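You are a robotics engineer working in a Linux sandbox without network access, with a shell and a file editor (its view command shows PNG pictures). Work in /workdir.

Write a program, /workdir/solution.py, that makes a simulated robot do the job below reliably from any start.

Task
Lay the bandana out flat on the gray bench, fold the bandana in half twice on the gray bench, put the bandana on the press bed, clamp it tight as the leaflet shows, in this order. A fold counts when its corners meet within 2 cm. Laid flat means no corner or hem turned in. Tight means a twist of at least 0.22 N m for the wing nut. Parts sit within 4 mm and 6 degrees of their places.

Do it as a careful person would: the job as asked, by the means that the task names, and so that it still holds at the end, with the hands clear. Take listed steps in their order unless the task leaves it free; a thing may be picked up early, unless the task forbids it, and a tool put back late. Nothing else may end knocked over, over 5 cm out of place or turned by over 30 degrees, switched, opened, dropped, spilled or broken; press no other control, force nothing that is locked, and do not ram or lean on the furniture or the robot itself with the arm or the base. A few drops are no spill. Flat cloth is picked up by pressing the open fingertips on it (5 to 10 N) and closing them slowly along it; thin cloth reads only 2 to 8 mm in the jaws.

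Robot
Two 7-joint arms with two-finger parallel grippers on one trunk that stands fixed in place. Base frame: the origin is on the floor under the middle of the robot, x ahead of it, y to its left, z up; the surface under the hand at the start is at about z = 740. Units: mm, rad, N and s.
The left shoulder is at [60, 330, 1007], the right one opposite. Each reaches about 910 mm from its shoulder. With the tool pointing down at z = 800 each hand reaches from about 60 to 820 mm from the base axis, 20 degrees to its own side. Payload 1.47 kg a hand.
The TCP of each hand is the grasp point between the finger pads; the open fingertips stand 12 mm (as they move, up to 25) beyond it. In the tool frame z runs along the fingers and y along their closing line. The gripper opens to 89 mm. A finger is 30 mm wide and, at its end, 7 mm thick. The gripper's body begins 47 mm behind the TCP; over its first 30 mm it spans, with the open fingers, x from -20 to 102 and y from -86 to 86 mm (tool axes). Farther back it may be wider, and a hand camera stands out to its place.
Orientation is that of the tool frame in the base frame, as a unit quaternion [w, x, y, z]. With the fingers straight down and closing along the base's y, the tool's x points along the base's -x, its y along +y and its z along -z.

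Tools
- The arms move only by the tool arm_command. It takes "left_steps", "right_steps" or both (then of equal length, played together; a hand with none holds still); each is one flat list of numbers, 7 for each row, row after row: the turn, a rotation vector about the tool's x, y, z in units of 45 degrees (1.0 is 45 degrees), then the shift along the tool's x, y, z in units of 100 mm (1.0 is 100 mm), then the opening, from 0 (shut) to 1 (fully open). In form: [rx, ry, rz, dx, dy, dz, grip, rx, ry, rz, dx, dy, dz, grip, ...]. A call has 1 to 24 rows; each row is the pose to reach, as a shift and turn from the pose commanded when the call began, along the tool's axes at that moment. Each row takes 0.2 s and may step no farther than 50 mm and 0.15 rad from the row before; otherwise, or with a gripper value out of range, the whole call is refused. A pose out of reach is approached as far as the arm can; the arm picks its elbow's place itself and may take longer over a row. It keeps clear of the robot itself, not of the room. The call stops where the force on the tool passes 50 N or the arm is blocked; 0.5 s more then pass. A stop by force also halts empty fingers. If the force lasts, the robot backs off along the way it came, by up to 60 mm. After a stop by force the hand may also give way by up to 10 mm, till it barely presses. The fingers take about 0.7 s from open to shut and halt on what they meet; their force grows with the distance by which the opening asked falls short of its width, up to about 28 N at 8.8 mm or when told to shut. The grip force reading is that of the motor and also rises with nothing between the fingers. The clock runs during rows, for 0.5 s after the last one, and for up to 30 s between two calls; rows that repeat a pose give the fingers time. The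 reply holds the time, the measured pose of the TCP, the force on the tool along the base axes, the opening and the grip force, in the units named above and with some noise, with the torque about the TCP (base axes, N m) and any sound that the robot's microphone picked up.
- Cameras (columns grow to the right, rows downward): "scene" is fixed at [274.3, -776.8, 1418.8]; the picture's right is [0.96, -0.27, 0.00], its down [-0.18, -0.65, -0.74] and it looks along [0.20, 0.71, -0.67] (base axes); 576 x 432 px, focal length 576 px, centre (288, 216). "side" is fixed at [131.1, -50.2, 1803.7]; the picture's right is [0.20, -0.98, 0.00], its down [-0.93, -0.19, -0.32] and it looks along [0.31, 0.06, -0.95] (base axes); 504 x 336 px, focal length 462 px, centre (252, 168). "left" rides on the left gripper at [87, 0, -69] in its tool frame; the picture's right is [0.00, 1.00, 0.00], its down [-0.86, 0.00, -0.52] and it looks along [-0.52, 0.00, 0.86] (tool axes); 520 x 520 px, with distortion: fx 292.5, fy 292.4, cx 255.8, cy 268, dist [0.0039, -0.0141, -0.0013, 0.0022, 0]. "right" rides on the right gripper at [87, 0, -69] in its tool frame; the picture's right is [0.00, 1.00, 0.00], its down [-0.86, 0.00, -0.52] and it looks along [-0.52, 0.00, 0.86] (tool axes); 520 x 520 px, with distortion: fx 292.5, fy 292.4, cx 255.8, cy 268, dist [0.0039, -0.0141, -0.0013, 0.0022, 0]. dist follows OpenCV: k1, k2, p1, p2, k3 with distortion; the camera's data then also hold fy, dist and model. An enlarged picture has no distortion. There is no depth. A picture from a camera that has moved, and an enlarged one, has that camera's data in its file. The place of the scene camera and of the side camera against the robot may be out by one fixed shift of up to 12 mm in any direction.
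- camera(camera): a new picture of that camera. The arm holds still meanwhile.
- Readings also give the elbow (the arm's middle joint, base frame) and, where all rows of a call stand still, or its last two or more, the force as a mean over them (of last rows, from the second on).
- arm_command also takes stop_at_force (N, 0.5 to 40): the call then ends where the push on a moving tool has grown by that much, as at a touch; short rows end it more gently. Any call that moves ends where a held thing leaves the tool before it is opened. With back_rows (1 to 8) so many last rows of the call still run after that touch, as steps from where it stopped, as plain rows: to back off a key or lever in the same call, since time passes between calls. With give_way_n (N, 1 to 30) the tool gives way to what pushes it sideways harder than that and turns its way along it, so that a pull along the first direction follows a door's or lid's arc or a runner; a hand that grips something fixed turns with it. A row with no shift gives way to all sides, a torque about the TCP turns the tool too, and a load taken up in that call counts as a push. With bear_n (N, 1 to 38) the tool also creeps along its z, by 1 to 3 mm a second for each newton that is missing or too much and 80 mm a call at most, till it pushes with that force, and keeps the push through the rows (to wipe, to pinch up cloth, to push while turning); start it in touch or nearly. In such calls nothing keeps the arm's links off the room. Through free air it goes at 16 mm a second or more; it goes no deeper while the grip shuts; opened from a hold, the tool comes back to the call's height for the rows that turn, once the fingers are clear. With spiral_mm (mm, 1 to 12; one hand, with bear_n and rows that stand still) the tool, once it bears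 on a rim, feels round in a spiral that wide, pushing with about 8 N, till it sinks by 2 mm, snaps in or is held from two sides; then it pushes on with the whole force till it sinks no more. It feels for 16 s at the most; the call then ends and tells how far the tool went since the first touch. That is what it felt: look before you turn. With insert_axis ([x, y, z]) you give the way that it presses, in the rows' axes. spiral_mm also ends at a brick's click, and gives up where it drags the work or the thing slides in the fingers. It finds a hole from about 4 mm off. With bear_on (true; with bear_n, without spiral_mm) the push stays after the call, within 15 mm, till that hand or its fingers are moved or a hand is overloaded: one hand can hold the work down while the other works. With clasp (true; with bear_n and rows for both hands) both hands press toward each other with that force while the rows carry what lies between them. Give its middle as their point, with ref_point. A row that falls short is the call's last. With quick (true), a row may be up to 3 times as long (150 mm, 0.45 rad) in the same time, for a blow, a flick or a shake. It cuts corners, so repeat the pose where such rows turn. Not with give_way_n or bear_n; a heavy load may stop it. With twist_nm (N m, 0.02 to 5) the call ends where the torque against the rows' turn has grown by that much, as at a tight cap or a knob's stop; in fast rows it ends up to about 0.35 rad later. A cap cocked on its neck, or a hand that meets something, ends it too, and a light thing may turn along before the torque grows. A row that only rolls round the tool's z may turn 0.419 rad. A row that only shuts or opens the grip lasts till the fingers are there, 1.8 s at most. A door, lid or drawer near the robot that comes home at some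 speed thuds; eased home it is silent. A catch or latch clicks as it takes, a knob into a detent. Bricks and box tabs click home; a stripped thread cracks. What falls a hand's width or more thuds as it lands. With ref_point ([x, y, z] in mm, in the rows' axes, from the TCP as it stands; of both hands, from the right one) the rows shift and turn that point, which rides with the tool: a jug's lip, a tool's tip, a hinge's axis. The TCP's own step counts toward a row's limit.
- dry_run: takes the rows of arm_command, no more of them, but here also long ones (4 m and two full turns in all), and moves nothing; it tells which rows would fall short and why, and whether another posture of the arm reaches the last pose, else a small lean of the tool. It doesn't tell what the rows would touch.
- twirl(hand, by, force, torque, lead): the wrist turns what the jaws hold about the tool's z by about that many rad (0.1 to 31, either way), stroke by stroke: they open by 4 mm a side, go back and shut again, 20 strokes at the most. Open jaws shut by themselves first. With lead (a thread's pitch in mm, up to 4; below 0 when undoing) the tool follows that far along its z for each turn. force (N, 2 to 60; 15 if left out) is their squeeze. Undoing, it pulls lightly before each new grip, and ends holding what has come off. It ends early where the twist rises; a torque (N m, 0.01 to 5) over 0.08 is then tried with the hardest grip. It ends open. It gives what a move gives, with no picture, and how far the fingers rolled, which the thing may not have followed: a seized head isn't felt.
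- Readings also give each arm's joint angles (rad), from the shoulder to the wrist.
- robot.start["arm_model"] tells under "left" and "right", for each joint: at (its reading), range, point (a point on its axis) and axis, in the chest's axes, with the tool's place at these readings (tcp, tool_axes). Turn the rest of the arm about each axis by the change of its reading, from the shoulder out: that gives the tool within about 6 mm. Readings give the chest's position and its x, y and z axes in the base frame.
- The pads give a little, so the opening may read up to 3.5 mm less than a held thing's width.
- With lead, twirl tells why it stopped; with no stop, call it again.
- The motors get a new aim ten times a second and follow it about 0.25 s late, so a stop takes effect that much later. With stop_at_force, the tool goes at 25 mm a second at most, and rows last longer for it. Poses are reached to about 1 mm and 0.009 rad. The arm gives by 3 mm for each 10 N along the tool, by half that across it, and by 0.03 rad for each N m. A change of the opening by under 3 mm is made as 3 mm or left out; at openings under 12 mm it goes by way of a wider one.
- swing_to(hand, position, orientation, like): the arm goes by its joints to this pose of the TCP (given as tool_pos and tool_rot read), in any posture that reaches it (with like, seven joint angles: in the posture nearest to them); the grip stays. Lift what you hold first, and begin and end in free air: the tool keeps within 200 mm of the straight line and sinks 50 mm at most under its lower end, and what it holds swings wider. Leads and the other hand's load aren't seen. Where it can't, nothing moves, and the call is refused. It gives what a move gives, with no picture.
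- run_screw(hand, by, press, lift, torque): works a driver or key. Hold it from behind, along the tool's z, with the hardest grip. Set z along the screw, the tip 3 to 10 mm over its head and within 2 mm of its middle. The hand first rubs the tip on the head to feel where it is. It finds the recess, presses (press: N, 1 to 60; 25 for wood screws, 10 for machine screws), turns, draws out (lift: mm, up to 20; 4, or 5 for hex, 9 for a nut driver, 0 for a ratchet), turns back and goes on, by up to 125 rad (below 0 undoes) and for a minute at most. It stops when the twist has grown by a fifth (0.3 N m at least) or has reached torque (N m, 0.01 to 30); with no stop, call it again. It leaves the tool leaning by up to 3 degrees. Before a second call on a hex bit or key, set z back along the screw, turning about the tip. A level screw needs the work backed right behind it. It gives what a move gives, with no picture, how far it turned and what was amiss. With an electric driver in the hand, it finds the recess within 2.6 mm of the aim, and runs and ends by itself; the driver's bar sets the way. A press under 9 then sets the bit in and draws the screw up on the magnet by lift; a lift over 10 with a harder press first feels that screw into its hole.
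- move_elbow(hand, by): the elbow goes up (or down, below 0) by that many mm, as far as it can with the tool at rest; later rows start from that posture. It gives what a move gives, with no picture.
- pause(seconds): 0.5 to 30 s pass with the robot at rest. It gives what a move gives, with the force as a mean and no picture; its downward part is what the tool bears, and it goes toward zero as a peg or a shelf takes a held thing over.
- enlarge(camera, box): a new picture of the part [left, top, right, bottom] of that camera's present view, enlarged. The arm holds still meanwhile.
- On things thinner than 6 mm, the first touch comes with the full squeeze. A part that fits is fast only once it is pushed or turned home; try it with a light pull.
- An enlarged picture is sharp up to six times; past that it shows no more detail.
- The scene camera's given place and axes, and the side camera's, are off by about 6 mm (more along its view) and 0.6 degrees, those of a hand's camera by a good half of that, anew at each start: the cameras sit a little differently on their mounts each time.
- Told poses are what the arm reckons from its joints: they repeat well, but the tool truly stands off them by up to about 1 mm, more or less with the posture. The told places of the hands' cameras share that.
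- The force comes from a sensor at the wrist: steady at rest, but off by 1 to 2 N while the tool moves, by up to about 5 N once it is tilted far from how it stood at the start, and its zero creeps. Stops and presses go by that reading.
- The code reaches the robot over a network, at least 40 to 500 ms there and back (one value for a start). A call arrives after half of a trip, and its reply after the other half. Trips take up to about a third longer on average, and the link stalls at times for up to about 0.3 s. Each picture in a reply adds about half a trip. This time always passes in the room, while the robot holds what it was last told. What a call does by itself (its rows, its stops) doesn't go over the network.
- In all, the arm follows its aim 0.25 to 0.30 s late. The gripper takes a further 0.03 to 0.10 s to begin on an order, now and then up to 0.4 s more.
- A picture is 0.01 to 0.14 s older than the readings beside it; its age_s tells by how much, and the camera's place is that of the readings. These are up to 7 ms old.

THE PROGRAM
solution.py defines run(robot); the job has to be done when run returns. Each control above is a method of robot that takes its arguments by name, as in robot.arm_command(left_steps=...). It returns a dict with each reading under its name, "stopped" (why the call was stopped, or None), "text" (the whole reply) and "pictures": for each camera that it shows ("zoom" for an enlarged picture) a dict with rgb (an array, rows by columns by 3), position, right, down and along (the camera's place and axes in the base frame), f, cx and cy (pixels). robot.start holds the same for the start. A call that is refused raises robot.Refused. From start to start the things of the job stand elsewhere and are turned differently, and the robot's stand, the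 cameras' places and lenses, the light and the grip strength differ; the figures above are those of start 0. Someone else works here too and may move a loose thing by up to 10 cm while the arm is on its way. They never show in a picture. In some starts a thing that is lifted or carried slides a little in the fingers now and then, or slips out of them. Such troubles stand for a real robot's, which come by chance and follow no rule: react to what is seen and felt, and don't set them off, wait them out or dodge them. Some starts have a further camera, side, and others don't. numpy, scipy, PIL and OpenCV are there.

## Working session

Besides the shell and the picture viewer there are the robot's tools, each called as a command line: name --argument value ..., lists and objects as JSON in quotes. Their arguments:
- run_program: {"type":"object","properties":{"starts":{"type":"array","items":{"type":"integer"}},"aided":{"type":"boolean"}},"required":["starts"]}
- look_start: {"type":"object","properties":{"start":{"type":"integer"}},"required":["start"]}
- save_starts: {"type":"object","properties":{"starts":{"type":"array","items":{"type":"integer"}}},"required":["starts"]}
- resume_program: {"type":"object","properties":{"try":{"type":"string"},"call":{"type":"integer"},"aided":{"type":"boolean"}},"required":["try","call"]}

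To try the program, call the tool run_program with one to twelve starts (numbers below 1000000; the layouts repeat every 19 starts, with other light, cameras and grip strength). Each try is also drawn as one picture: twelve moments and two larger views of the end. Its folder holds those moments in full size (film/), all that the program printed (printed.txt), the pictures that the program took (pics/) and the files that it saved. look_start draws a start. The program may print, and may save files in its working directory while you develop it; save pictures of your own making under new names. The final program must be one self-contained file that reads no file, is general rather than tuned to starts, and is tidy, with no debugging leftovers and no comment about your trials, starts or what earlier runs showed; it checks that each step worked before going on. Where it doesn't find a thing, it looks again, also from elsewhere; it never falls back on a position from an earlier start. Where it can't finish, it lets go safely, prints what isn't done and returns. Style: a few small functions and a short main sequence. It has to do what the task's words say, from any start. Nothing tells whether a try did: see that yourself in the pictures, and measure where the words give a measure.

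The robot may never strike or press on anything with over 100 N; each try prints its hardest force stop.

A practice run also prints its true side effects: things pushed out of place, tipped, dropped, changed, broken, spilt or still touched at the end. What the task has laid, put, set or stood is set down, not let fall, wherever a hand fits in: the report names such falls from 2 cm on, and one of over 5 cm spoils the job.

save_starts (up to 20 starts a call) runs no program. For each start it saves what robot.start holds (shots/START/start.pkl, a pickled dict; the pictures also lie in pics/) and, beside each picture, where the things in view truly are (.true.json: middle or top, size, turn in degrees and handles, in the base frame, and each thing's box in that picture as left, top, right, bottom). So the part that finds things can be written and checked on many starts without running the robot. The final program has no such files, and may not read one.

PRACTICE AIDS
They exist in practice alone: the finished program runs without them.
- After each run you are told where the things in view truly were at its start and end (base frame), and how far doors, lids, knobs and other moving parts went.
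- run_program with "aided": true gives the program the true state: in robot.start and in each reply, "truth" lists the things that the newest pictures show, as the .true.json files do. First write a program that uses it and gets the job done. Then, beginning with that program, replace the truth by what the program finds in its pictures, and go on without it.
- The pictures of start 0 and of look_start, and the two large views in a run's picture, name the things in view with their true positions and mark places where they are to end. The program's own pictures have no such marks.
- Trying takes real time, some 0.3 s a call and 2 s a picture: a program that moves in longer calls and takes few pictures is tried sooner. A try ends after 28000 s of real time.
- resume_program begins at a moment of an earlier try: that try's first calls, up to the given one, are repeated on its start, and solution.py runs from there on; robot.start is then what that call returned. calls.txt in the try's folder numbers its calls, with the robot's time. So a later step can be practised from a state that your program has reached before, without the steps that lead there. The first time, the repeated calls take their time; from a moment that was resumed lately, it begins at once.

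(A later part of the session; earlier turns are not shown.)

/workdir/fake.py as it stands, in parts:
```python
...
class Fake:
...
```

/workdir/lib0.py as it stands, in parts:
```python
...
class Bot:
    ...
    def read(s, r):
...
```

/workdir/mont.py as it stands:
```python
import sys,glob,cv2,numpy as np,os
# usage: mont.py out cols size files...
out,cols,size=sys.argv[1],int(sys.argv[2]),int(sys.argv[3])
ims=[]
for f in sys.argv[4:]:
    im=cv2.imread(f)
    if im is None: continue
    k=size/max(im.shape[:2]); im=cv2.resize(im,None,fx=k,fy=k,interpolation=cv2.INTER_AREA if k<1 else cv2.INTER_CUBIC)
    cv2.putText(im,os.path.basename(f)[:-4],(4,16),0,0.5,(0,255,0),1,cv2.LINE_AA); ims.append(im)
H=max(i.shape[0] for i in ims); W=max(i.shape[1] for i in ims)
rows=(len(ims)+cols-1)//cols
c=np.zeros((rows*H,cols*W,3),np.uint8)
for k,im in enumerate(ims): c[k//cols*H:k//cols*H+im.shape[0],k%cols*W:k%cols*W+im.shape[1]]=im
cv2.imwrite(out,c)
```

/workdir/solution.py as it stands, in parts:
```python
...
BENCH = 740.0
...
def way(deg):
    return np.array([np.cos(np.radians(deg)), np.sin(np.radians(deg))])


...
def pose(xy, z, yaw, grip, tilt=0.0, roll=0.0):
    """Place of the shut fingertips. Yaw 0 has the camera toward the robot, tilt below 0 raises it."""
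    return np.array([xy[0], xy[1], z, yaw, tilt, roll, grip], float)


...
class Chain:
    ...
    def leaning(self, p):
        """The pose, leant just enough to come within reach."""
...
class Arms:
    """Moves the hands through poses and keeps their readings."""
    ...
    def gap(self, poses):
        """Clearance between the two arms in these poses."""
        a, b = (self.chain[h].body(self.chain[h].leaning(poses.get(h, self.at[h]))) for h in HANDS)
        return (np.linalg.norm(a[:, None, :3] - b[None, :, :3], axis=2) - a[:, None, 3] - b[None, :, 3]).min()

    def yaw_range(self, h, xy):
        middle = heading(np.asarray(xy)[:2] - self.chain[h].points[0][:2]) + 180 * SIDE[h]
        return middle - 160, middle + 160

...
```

View /workdir/v/a.png

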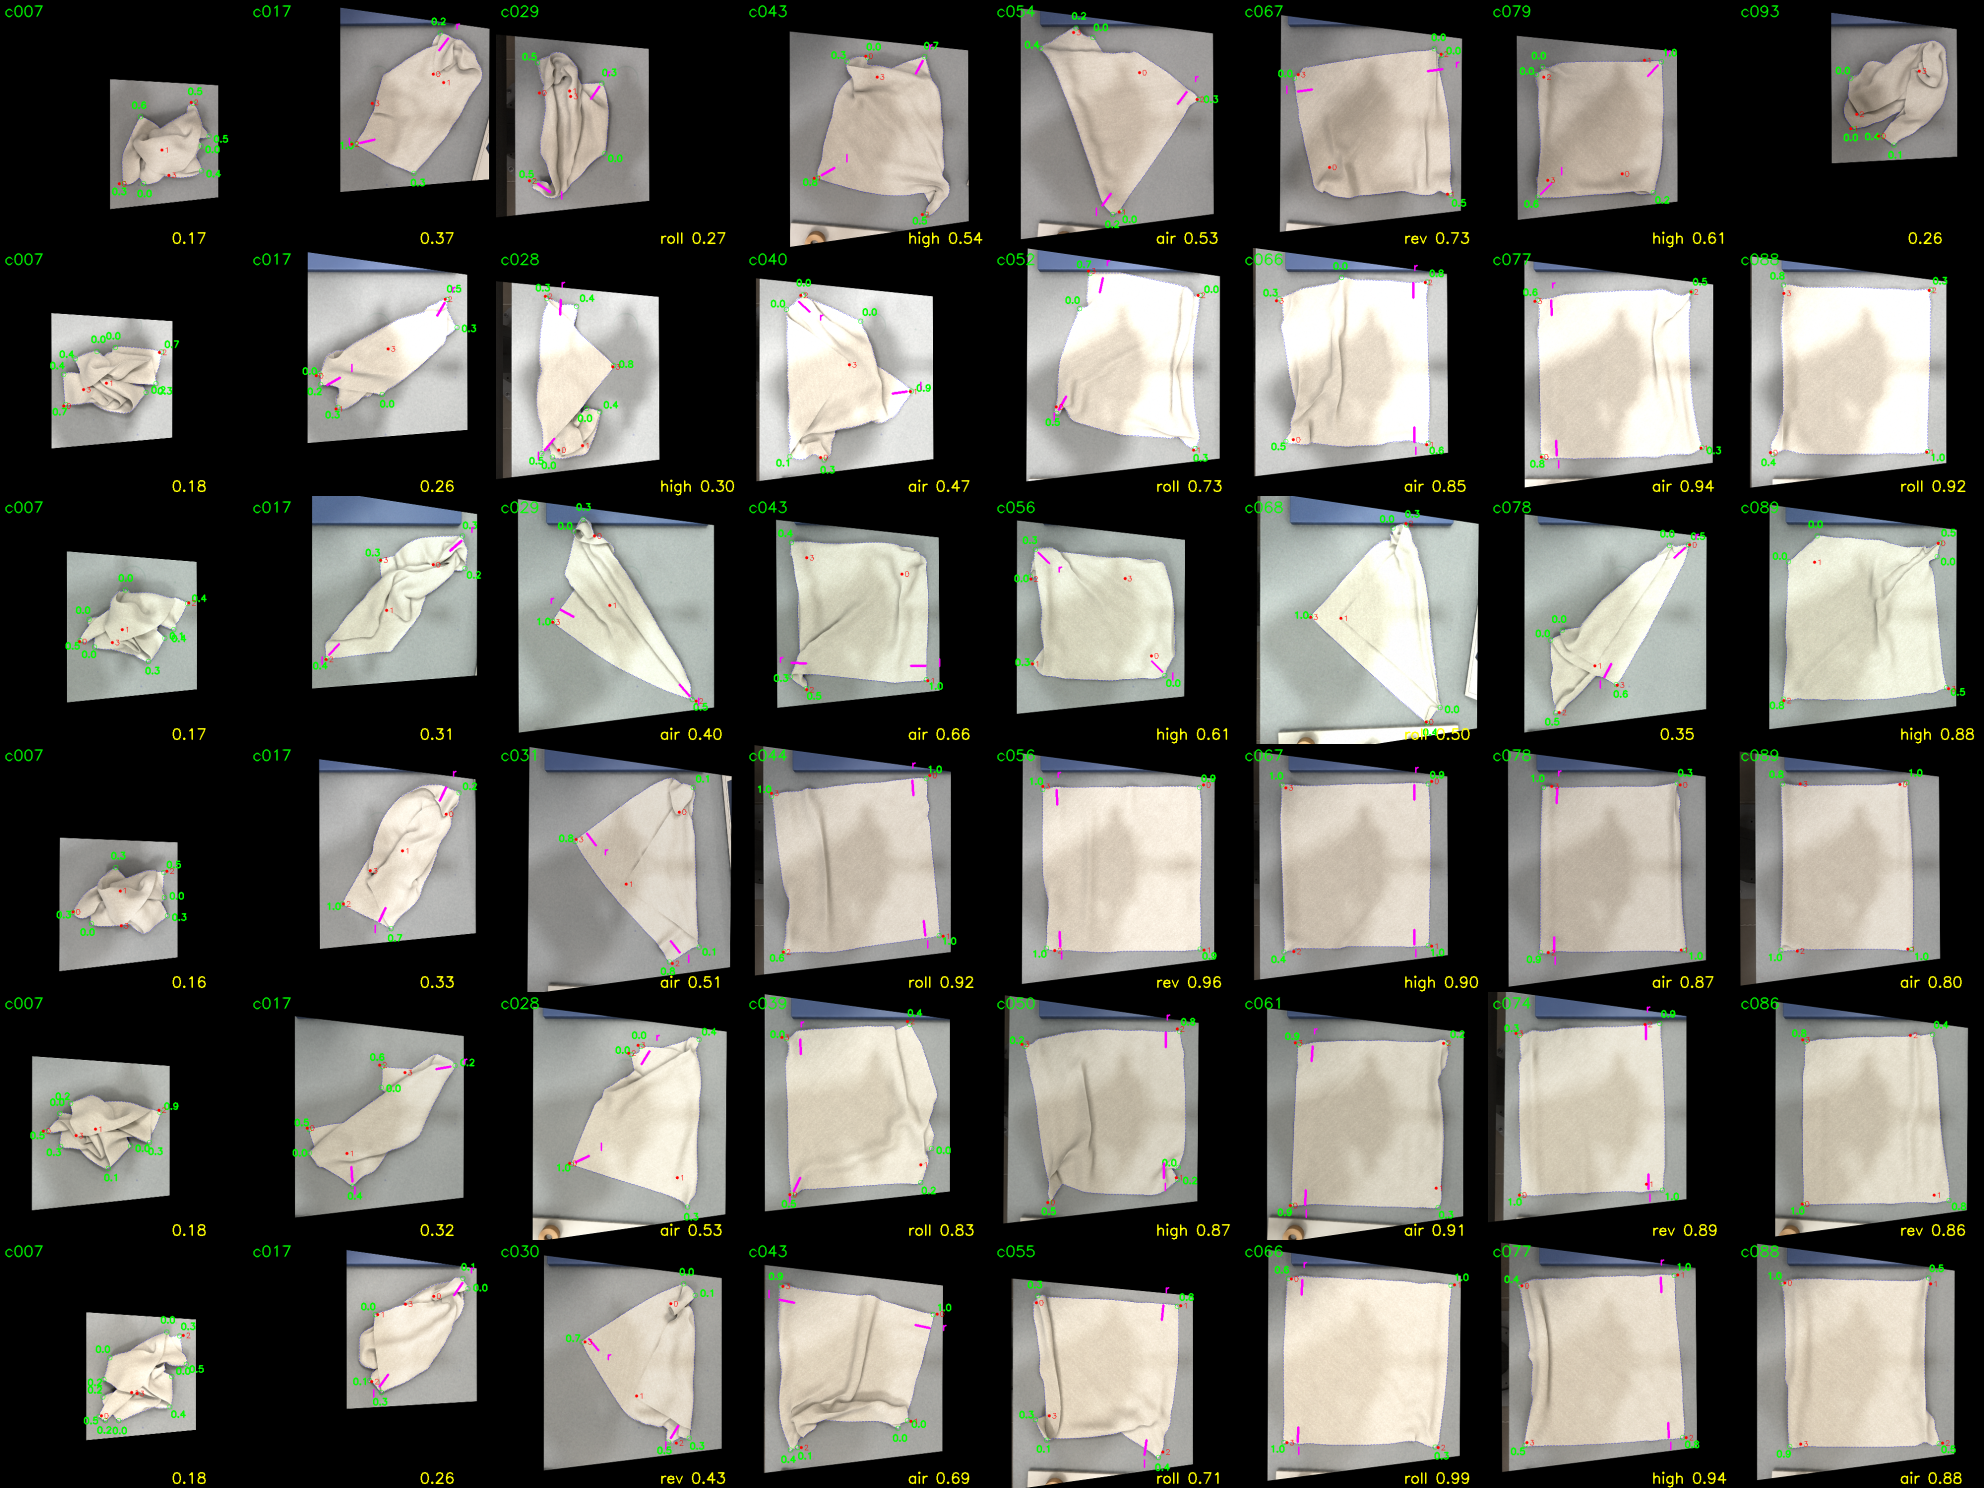

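```bash
cd /workdir && python3 mont.py v/a.png 4 480 runs/010_start7/p0{44,56,67,78}.png runs/010_start11/p0{66,77}.png runs/010_start1/p088.png runs/010_start9/p074.png; grep -h "pic l" runs/010_start7/log.txt | awk 'NR%2==0' | cut -c1-120;  grep -h "pic l" runs/010_start11/log.txt | awk 'NR%2==0' | cut -c1-120; grep -h "pic l" runs/010_start9/log.txt | awk 'NR%2==0' | cut -c1-120
```

```text
7 pic l [[366, 164, 741], [460, 122, 740], [554, 82, 741], [463, 181, 790]] 0.16 820.0
17 pic l [[605, -23, 785], [529, 42, 741], [411, 148, 741], [465, 81, 756]] 0.33 785.0
31 pic l [[580, -29, 773], [480, 108, 742], [573, 268, 741], [380, 19, 741]] 0.51 773.0
44 pic l [[592, -110, 741], [619, 213, 741], [298, 245, 741], [274, -74, 741]] 0.92 757.0
56 pic l [[644, -91, 741], [645, 241, 741], [345, 242, 741], [321, -88, 741]] 0.96 757.0
67 pic l [[604, -98, 741], [604, 233, 741], [327, 244, 741], [311, -85, 741]] 0.89 768.0
78 pic l [[605, -91, 741], [607, 241, 741], [340, 246, 741], [347, -88, 741]] 0.88 771.0
89 pic l [[548, -92, 742], [564, 239, 741], [342, 243, 741], [348, -93, 742]] 0.79 759.0
7 pic l [[465, 128, 747], [525, 82, 741], [629, -33, 741], [534, 80, 779]] 0.18 801.0
17 pic l [[624, -101, 782], [521, -74, 747], [509, 60, 742], [577, -96, 741]] 0.26 787.0
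30 pic l [[602, -85, 792], [543, 89, 742], [623, 184, 741], [439, -20, 743]] 0.41 792.0
43 pic l [[648, -75, 744], [593, 136, 756], [375, 193, 741], [338, -132, 741]] 0.66 777.0
55 pic l [[349, -99, 741], [640, -93, 741], [604, 202, 741], [376, 129, 742]] 0.68 772.0
66 pic l [[363, -147, 741], [692, -135, 741], [659, 193, 741], [354, 183, 741]] 0.96 758.0
77 pic l [[328, -133, 741], [642, -155, 741], [659, 173, 741], [338, 183, 741]] 0.91 765.0
88 pic l [[358, -139, 741], [652, -137, 741], [676, 184, 741], [390, 186, 741]] 0.86 774.0
7 pic l [[270, 156, 751], [372, 153, 741], [500, 115, 741], [340, 163, 778]] 0.18 805.0
17 pic l [[299, 151, 741], [379, 202, 741], [445, 24, 741], [496, 39, 742]] 0.31 772.0
28 pic l [[328, 222, 741], [543, 249, 749], [447, 0, 741], [466, -16, 741]] 0.51 773.0
39 pic l [[274, 283, 747], [536, 225, 741], [509, -64, 741], [256, -32, 741]] 0.81 771.0
50 pic l [[296, 296, 754], [548, 247, 755], [553, -49, 741], [240, -18, 741]] 0.83 772.0
61 pic l [[282, 305, 745], [575, 272, 741], [590, -20, 741], [291, -21, 741]] 0.87 770.0
74 pic l [[244, 285, 744], [499, 264, 741], [495, -57, 744], [236, -40, 741]] 0.86 754.0
86 pic l [[314, 303, 743], [577, 284, 746], [530, -35, 745], [314, -27, 741]] 0.82 756.0
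```

View /workdir/v/a.png

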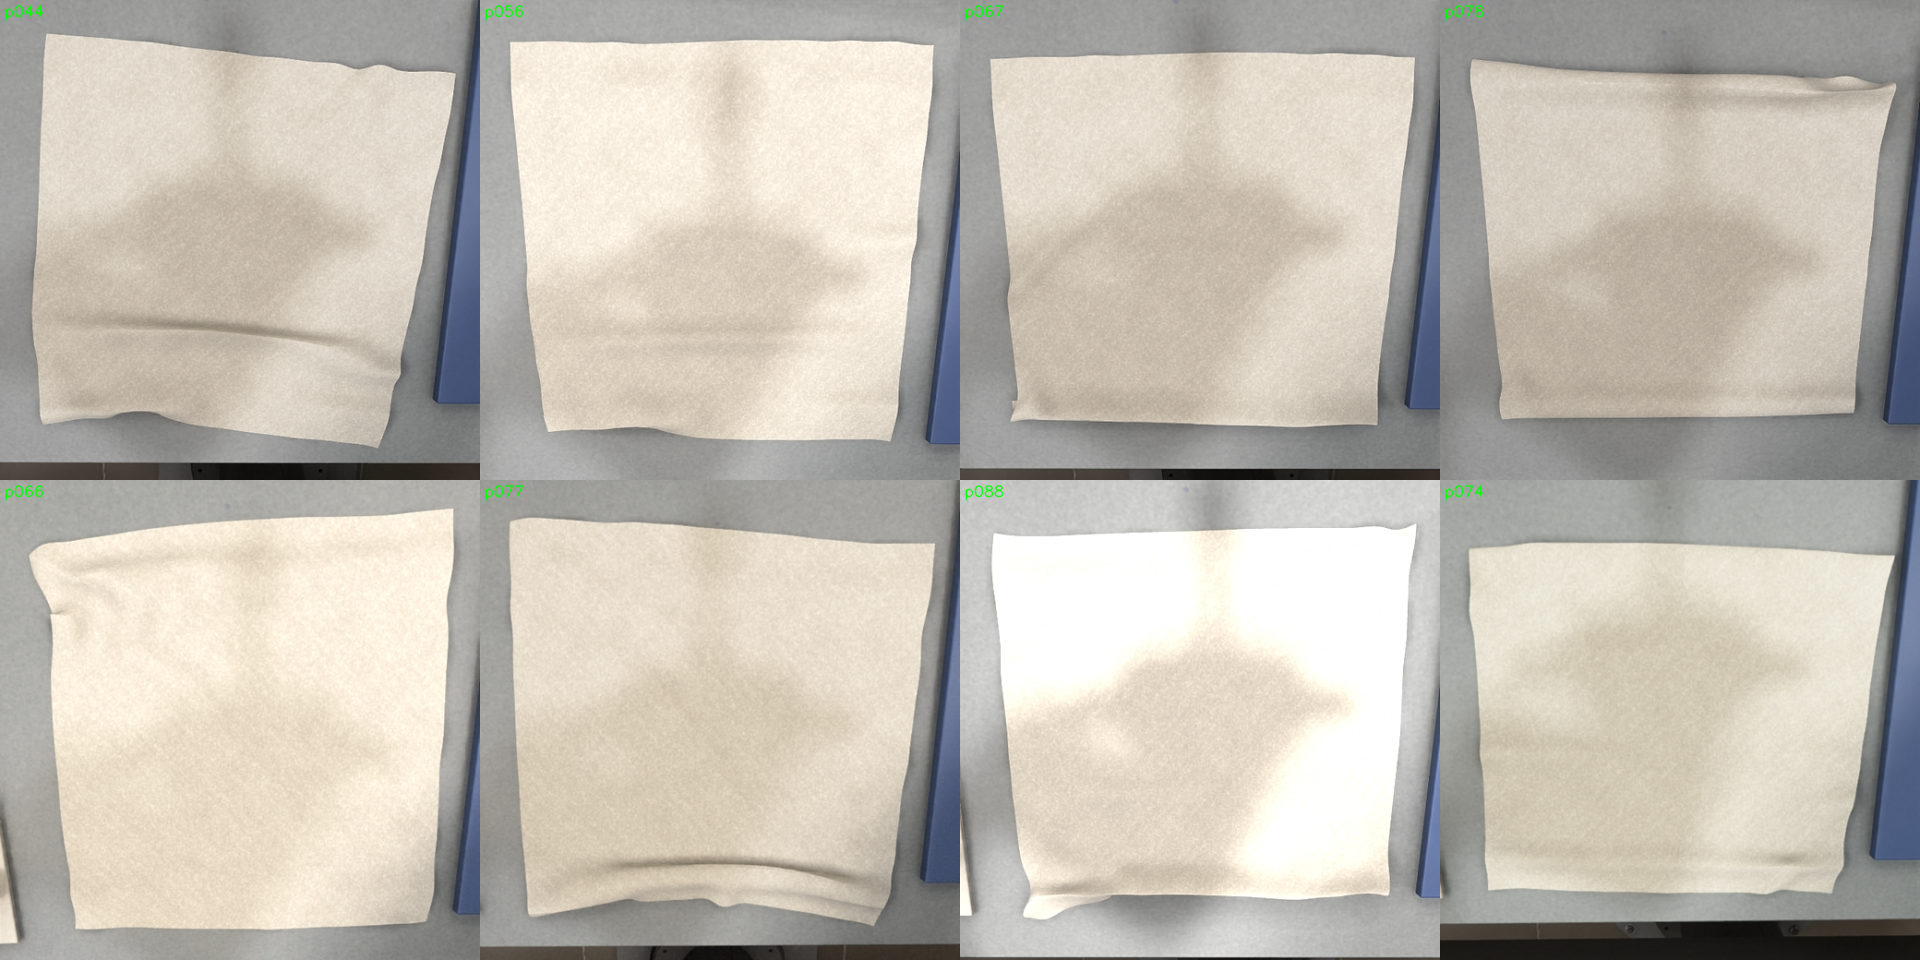

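```bash
cd /workdir && f() { awk -v a=$2 -v b=$3 '$1==a{p=1} $1==b{p=0} p' runs/010_start$1/log.txt | sed 's/ T[-0-9.][0-9.]*//g; s/stopped in row.*/STOP/; s/arm_c//' | cut -c1-210; echo; }; f 11 43 54; f 0 67 76; f 2 43 53
```

```text
43 pic l [[648, -75, 744], [593, 136, 756], [375, 193, 741], [338, -132, 741]] 0.66 777.0
box 329 315 area 0.685
pairs [(2.67, 0.78, [334.0, -133.0], [641.0, -75.0]), (0.72, 0.0, [641.0, -75.0], [334.0, -133.0]), (0.71, 0.59, [353.0, 198.0], [334.0, -133.0])]
44  123.2 449s  l[364.9, -79.3, 925.8] F[-0.3, 0.0, 0.1] w43.6 q[ 0.3 -1.5] r[593.5, -91.1, 893.2] F[0.0, -0.2, -0.4] w43.6 q[0.9 0.9] 
45  125.6 452s  l[345.9, -102.1, 782.7] F[-0.4, -0.1, -0.1] w43.6 q[ 0.3 -1.8] r[619.9, -50.1, 783.9] F[-0.3, -0.1, -0.5] w43.6 q[0.8 0.7] 
46  127.0 456s {'stop_at_force': 8} l[346.2, -102.6, 766.8] F[-0.5, 0.0, 0.3] w43.6 q[ 0.3 -1.8] r[619.3, -51.0, 766.0] F[-0.3, 0.1, -0.4] w43.6 q[0.8 0.7] 
47  135.0 487s {'bear_n': 6} l[346.6, -104.3, 765.8] F[-0.5, -0.9, 5.9] w2.2 q[ 0.3 -1.8] r[620.6, -50.0, 765.8] F[0.2, 0.2, 6.4] w2.2 q[0.8 0.7] 
PINCH 0 [(44, 2.2), (44, 2.2)]
gaps [57, 113, 149, 86] {'left': 90, 'right': -270} [-1  0]
48  139.7 514s  l[565.9, 148.6, 1128.9] F[-1.4, -16.5, -0.3] w2.5 q[ 0.  -1.3] r[568.0, -98.3, 1127.8] F[0.8, 16.3, -0.2] w2.2 q[0.7 2.1] 
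49  140.8 520s {'stop_at_force': 1.5} l[565.1, 145.5, 1129.3] F[-0.6, -5.4, -0.2] w2.2 q[ 0.  -1.3] r[566.6, -96.4, 1129.8] F[0.2, 5.3, -0.2] w2.2 q[0.7 2.1] STOP
span 236.60095911633357
50  143.7 536s {'quick': True} l[570.9, 142.3, 1131.0] F[-0.4, -0.8, -0.5] w2.2 q[ 0.  -1.2] r[571.0, -92.4, 1128.7] F[-0.1, 0.6, -0.5] w2.2 q[0.7 2.2] 
HOW roll
51  150.4 580s  l[377.5, 144.6, 779.4] F[0.1, 0.3, 0.1] w40.0 q[ 0.1 -1.3] r[376.1, -92.9, 781.8] F[0.0, -0.7, -0.7] w40.0 q[0.7 2.2] 
52  152.5 588s  l[358.5, 143.8, 895.1] F[-0.9, 0.2, -0.6] w50.0 q[ 0.2 -1.1] r[358.8, -93.6, 894.8] F[-0.4, -0.8, -0.5] w50.0 q[0.9 2. ] 
53  156.4 594s  l[441.1, 26.1, 1174.4] F[-0.5, 0.3, -0.3] w88.9 q[0.5 0.7] r[470.4, -284.4, 986.8] F[-0.4, -0.2, -0.3] w88.9 q[0.5 1.6] 

67 pic l [[360, 66, 741], [596, 119, 746], [585, -161, 741], [297, -120, 741]] 0.72 776.0
box 301 299 area 0.735
pairs [(0.41, 0.44, [289.0, -114.0], [586.0, -160.0]), (0.4, 0.59, [571.0, -172.0], [605.0, 123.0]), (0.37, 0.4, [289.0, -114.0], [571.0, -172.0])]
68  219.7 916s  l[325.3, -70.3, 949.2] F[0.4, 0.1, 0.1] w43.6 q[ 1.7 -0.9] r[527.5, -179.6, 902.6] F[0.3, -0.2, -0.1] w44.0 q[0.2 0.8] 
69  222.9 923s  l[311.3, -88.6, 782.8] F[0.4, 0.3, 0.3] w43.6 q[ 1.4 -1.5] r[573.6, -129.8, 783.2] F[0.4, 0.1, -0.1] w44.0 q[0.2 0.6] 
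70  224.5 931s {'stop_at_force': 8} l[310.1, -88.5, 766.2] F[0.4, 0.4, 0.6] w43.6 q[ 1.3 -1.5] r[573.7, -129.6, 765.7] F[0.1, 0.0, 0.3] w44.0 q[0.2 0.6] 
71  228.4 963s {'bear_n': 6} l[310.3, -89.9, 766.5] F[0.2, 0.4, 5.4] w2.0 q[ 1.3 -1.5] r[575.0, -128.5, 766.3] F[0.0, 0.6, 5.4] w1.6 q[0.2 0.6] 
PINCH 0 [(44, 2.0), (44, 1.6)]
gaps [94, 131, 138, 74] {'left': 90, 'right': -270} [-1  0]
72  233.5 1003s  l[485.5, 98.9, 1129.7] F[-0.8, -18.0, 0.0] w2.4 q[ 1.7 -0.7] r[487.3, -138.7, 1128.3] F[1.3, 18.1, 0.2] w1.6 q[0.1 2. ] 
73  234.7 1012s {'stop_at_force': 1.5} l[483.6, 97.1, 1131.8] F[0.1, -5.0, -0.1] w2.0 q[ 1.8 -0.7] r[485.9, -136.3, 1129.8] F[0.5, 5.7, -0.2] w1.6 q[0.1 2. ] STOP
span 228.34818200623948
74  236.8 1029s {'quick': True} l[492.7, 93.8, 1127.9] F[0.3, -1.5, -0.4] w2.0 q[ 1.6 -0.7] r[492.3, -133.5, 1126.2] F[0.4, 2.0, -1.2] w1.6 q[0.2 2. ] 
HOW high
75  243.0 1084s  l[294.9, 91.3, 812.8] F[0.4, 0.3, 0.4] w80.0 q[ 1.8 -0.2] r[294.6, -134.9, 814.1] F[0.0, 0.1, -0.2] w79.6 q[0.3 2.2] 

43 pic l [[535, 25, 741], [587, 240, 741], [345, 257, 745], [344, -8, 742]] 0.64 782.0
box 296 278 area 0.663
pairs [(1.02, 0.35, [585.0, 238.0], [310.0, 232.0]), (0.56, 0.0, [585.0, 238.0], [313.0, -39.0]), (0.56, 0.0, [313.0, -39.0], [585.0, 238.0])]
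44  117.0 387s  l[496.3, 170.2, 1003.5] F[0.2, -0.2, -0.2] w44.4 q[-0.1  0.4] r[370.3, 34.3, 921.5] F[0.8, 0.1, 0.3] w43.5 q[ 0.6 -0.2] 
45  122.6 395s  l[567.2, 210.1, 783.4] F[0.3, 0.1, 0.0] w44.4 q[-0.2  0.2] r[328.4, 204.4, 783.2] F[0.3, -0.3, 0.1] w43.5 q[ 0.7 -1.7] 
46  123.9 398s {'stop_at_force': 8} l[568.6, 209.4, 766.1] F[0.1, 0.2, 0.0] w44.4 q[-0.1  0.2] r[327.6, 204.9, 766.5] F[0.2, -0.4, 2.8] w44.0 q[ 0.7 -1.7] 
47  130.9 431s {'bear_n': 6} l[570.5, 208.9, 765.9] F[0.4, 0.9, 5.7] w2.0 q[-0.1  0.2] r[327.8, 206.7, 767.6] F[0.3, 0.9, 5.8] w4.3 q[ 0.7 -1.7] 
PINCH 0 [(44, 2.0), (44, 4.3)]
gaps [51, 85, 114, 49] {'left': 270, 'right': -90} [-1  0]
48  134.9 454s  l[526.0, 221.9, 1127.7] F[1.9, -19.5, 0.5] w2.0 q[-0.3  1.8] r[521.4, 14.5, 1127.5] F[-1.7, 19.4, -1.2] w4.8 q[ 0.6 -0.8] 
49  136.1 459s {'stop_at_force': 1.5} l[525.4, 221.1, 1129.0] F[0.3, -1.6, 0.1] w2.0 q[-0.3  1.8] r[520.9, 14.3, 1127.8] F[0.2, 1.9, 0.4] w2.4 q[ 0.6 -0.8] STOP
span 202.08085756671875
50  137.9 471s {'quick': True} l[528.1, 216.2, 1128.1] F[0.5, 0.1, -1.2] w2.0 q[-0.2  1.8] r[528.3, 20.1, 1128.3] F[0.7, -0.1, -0.5] w2.4 q[ 0.6 -0.8] 
HOW high
51  143.8 507s  l[330.8, 218.7, 813.8] F[0.3, 0.2, 0.0] w79.9 q[-0.2  2. ] r[331.5, 18.2, 813.6] F[0.3, -0.2, 0.2] w80.4 q[ 0.7 -0.5] 
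52  145.4 513s  l[331.3, 218.5, 895.5] F[0.1, 0.4, -0.5] w79.9 q[-0.1  2. ] r[332.0, 17.4, 894.9] F[0.1, 0.0, 0.1] w80.4 q[ 0.7 -0.7] 
```

```bash
cd /workdir
cat > t1.py <<'EOF'
exec(open('solution.py').read()); from fake import Fake
arms=Arms(Fake(0))
for mid in ((430,-25),(430,175),(510,-25),(510,175)):
  mid=np.array(mid,float)
  for span in (120,290):
    out=[]
    for d in (0,30,45,60,90,120,135,150,180):
        best=None
        for tl in (0,180):
            for tr in (-180,-360):
                g={'left':pose(mid+span/2*way(d),BENCH,d+tl,44),'right':pose(mid-span/2*way(d),BENCH,d+tr,44)}
                if all(arms.yaw_range(h,p)[0]<p[3]<arms.yaw_range(h,p)[1] and abs(arms.chain[h].leaning(p)[4:6]).max()<7 for h,p in g.items()):
                    v=(round(arms.gap(g)),tl,tr)
                    if best is None or v>best: best=v
        out.append((d,best and best[0]))
    print(mid,span,out)
EOF
python3 t1.py
```

```text
[430. -25.] 120 [(0, -61), (30, -61), (45, -61), (60, 10), (90, 10), (120, -61), (135, -61), (150, -61), (180, -61)]
[430. -25.] 290 [(0, 108), (30, 108), (45, 108), (60, 180), (90, 180), (120, 180), (135, 108), (150, 108), (180, 108)]
[430. 175.] 120 [(0, -61), (30, -61), (45, -61), (60, -61), (90, 10), (120, 10), (135, 10), (150, -61), (180, -61)]
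[430. 175.] 290 [(0, 100), (30, 108), (45, 108), (60, 108), (90, 180), (120, 180), (135, 180), (150, 108), (180, 103)]
[510. -25.] 120 [(0, -61), (30, -61), (45, -61), (60, 10), (90, 10), (120, 10), (135, -61), (150, -61), (180, -61)]
[510. -25.] 290 [(0, 95), (30, 108), (45, 108), (60, 180), (90, 180), (120, 180), (135, 108), (150, 108), (180, 96)]
[510. 175.] 120 [(0, -61), (30, -61), (45, -61), (60, -61), (90, 10), (120, 10), (135, 10), (150, -61), (180, -66)]
[510. 175.] 290 [(0, 76), (30, 108), (45, 108), (60, 108), (90, 180), (120, 180), (135, 180), (150, 105), (180, None)]
```

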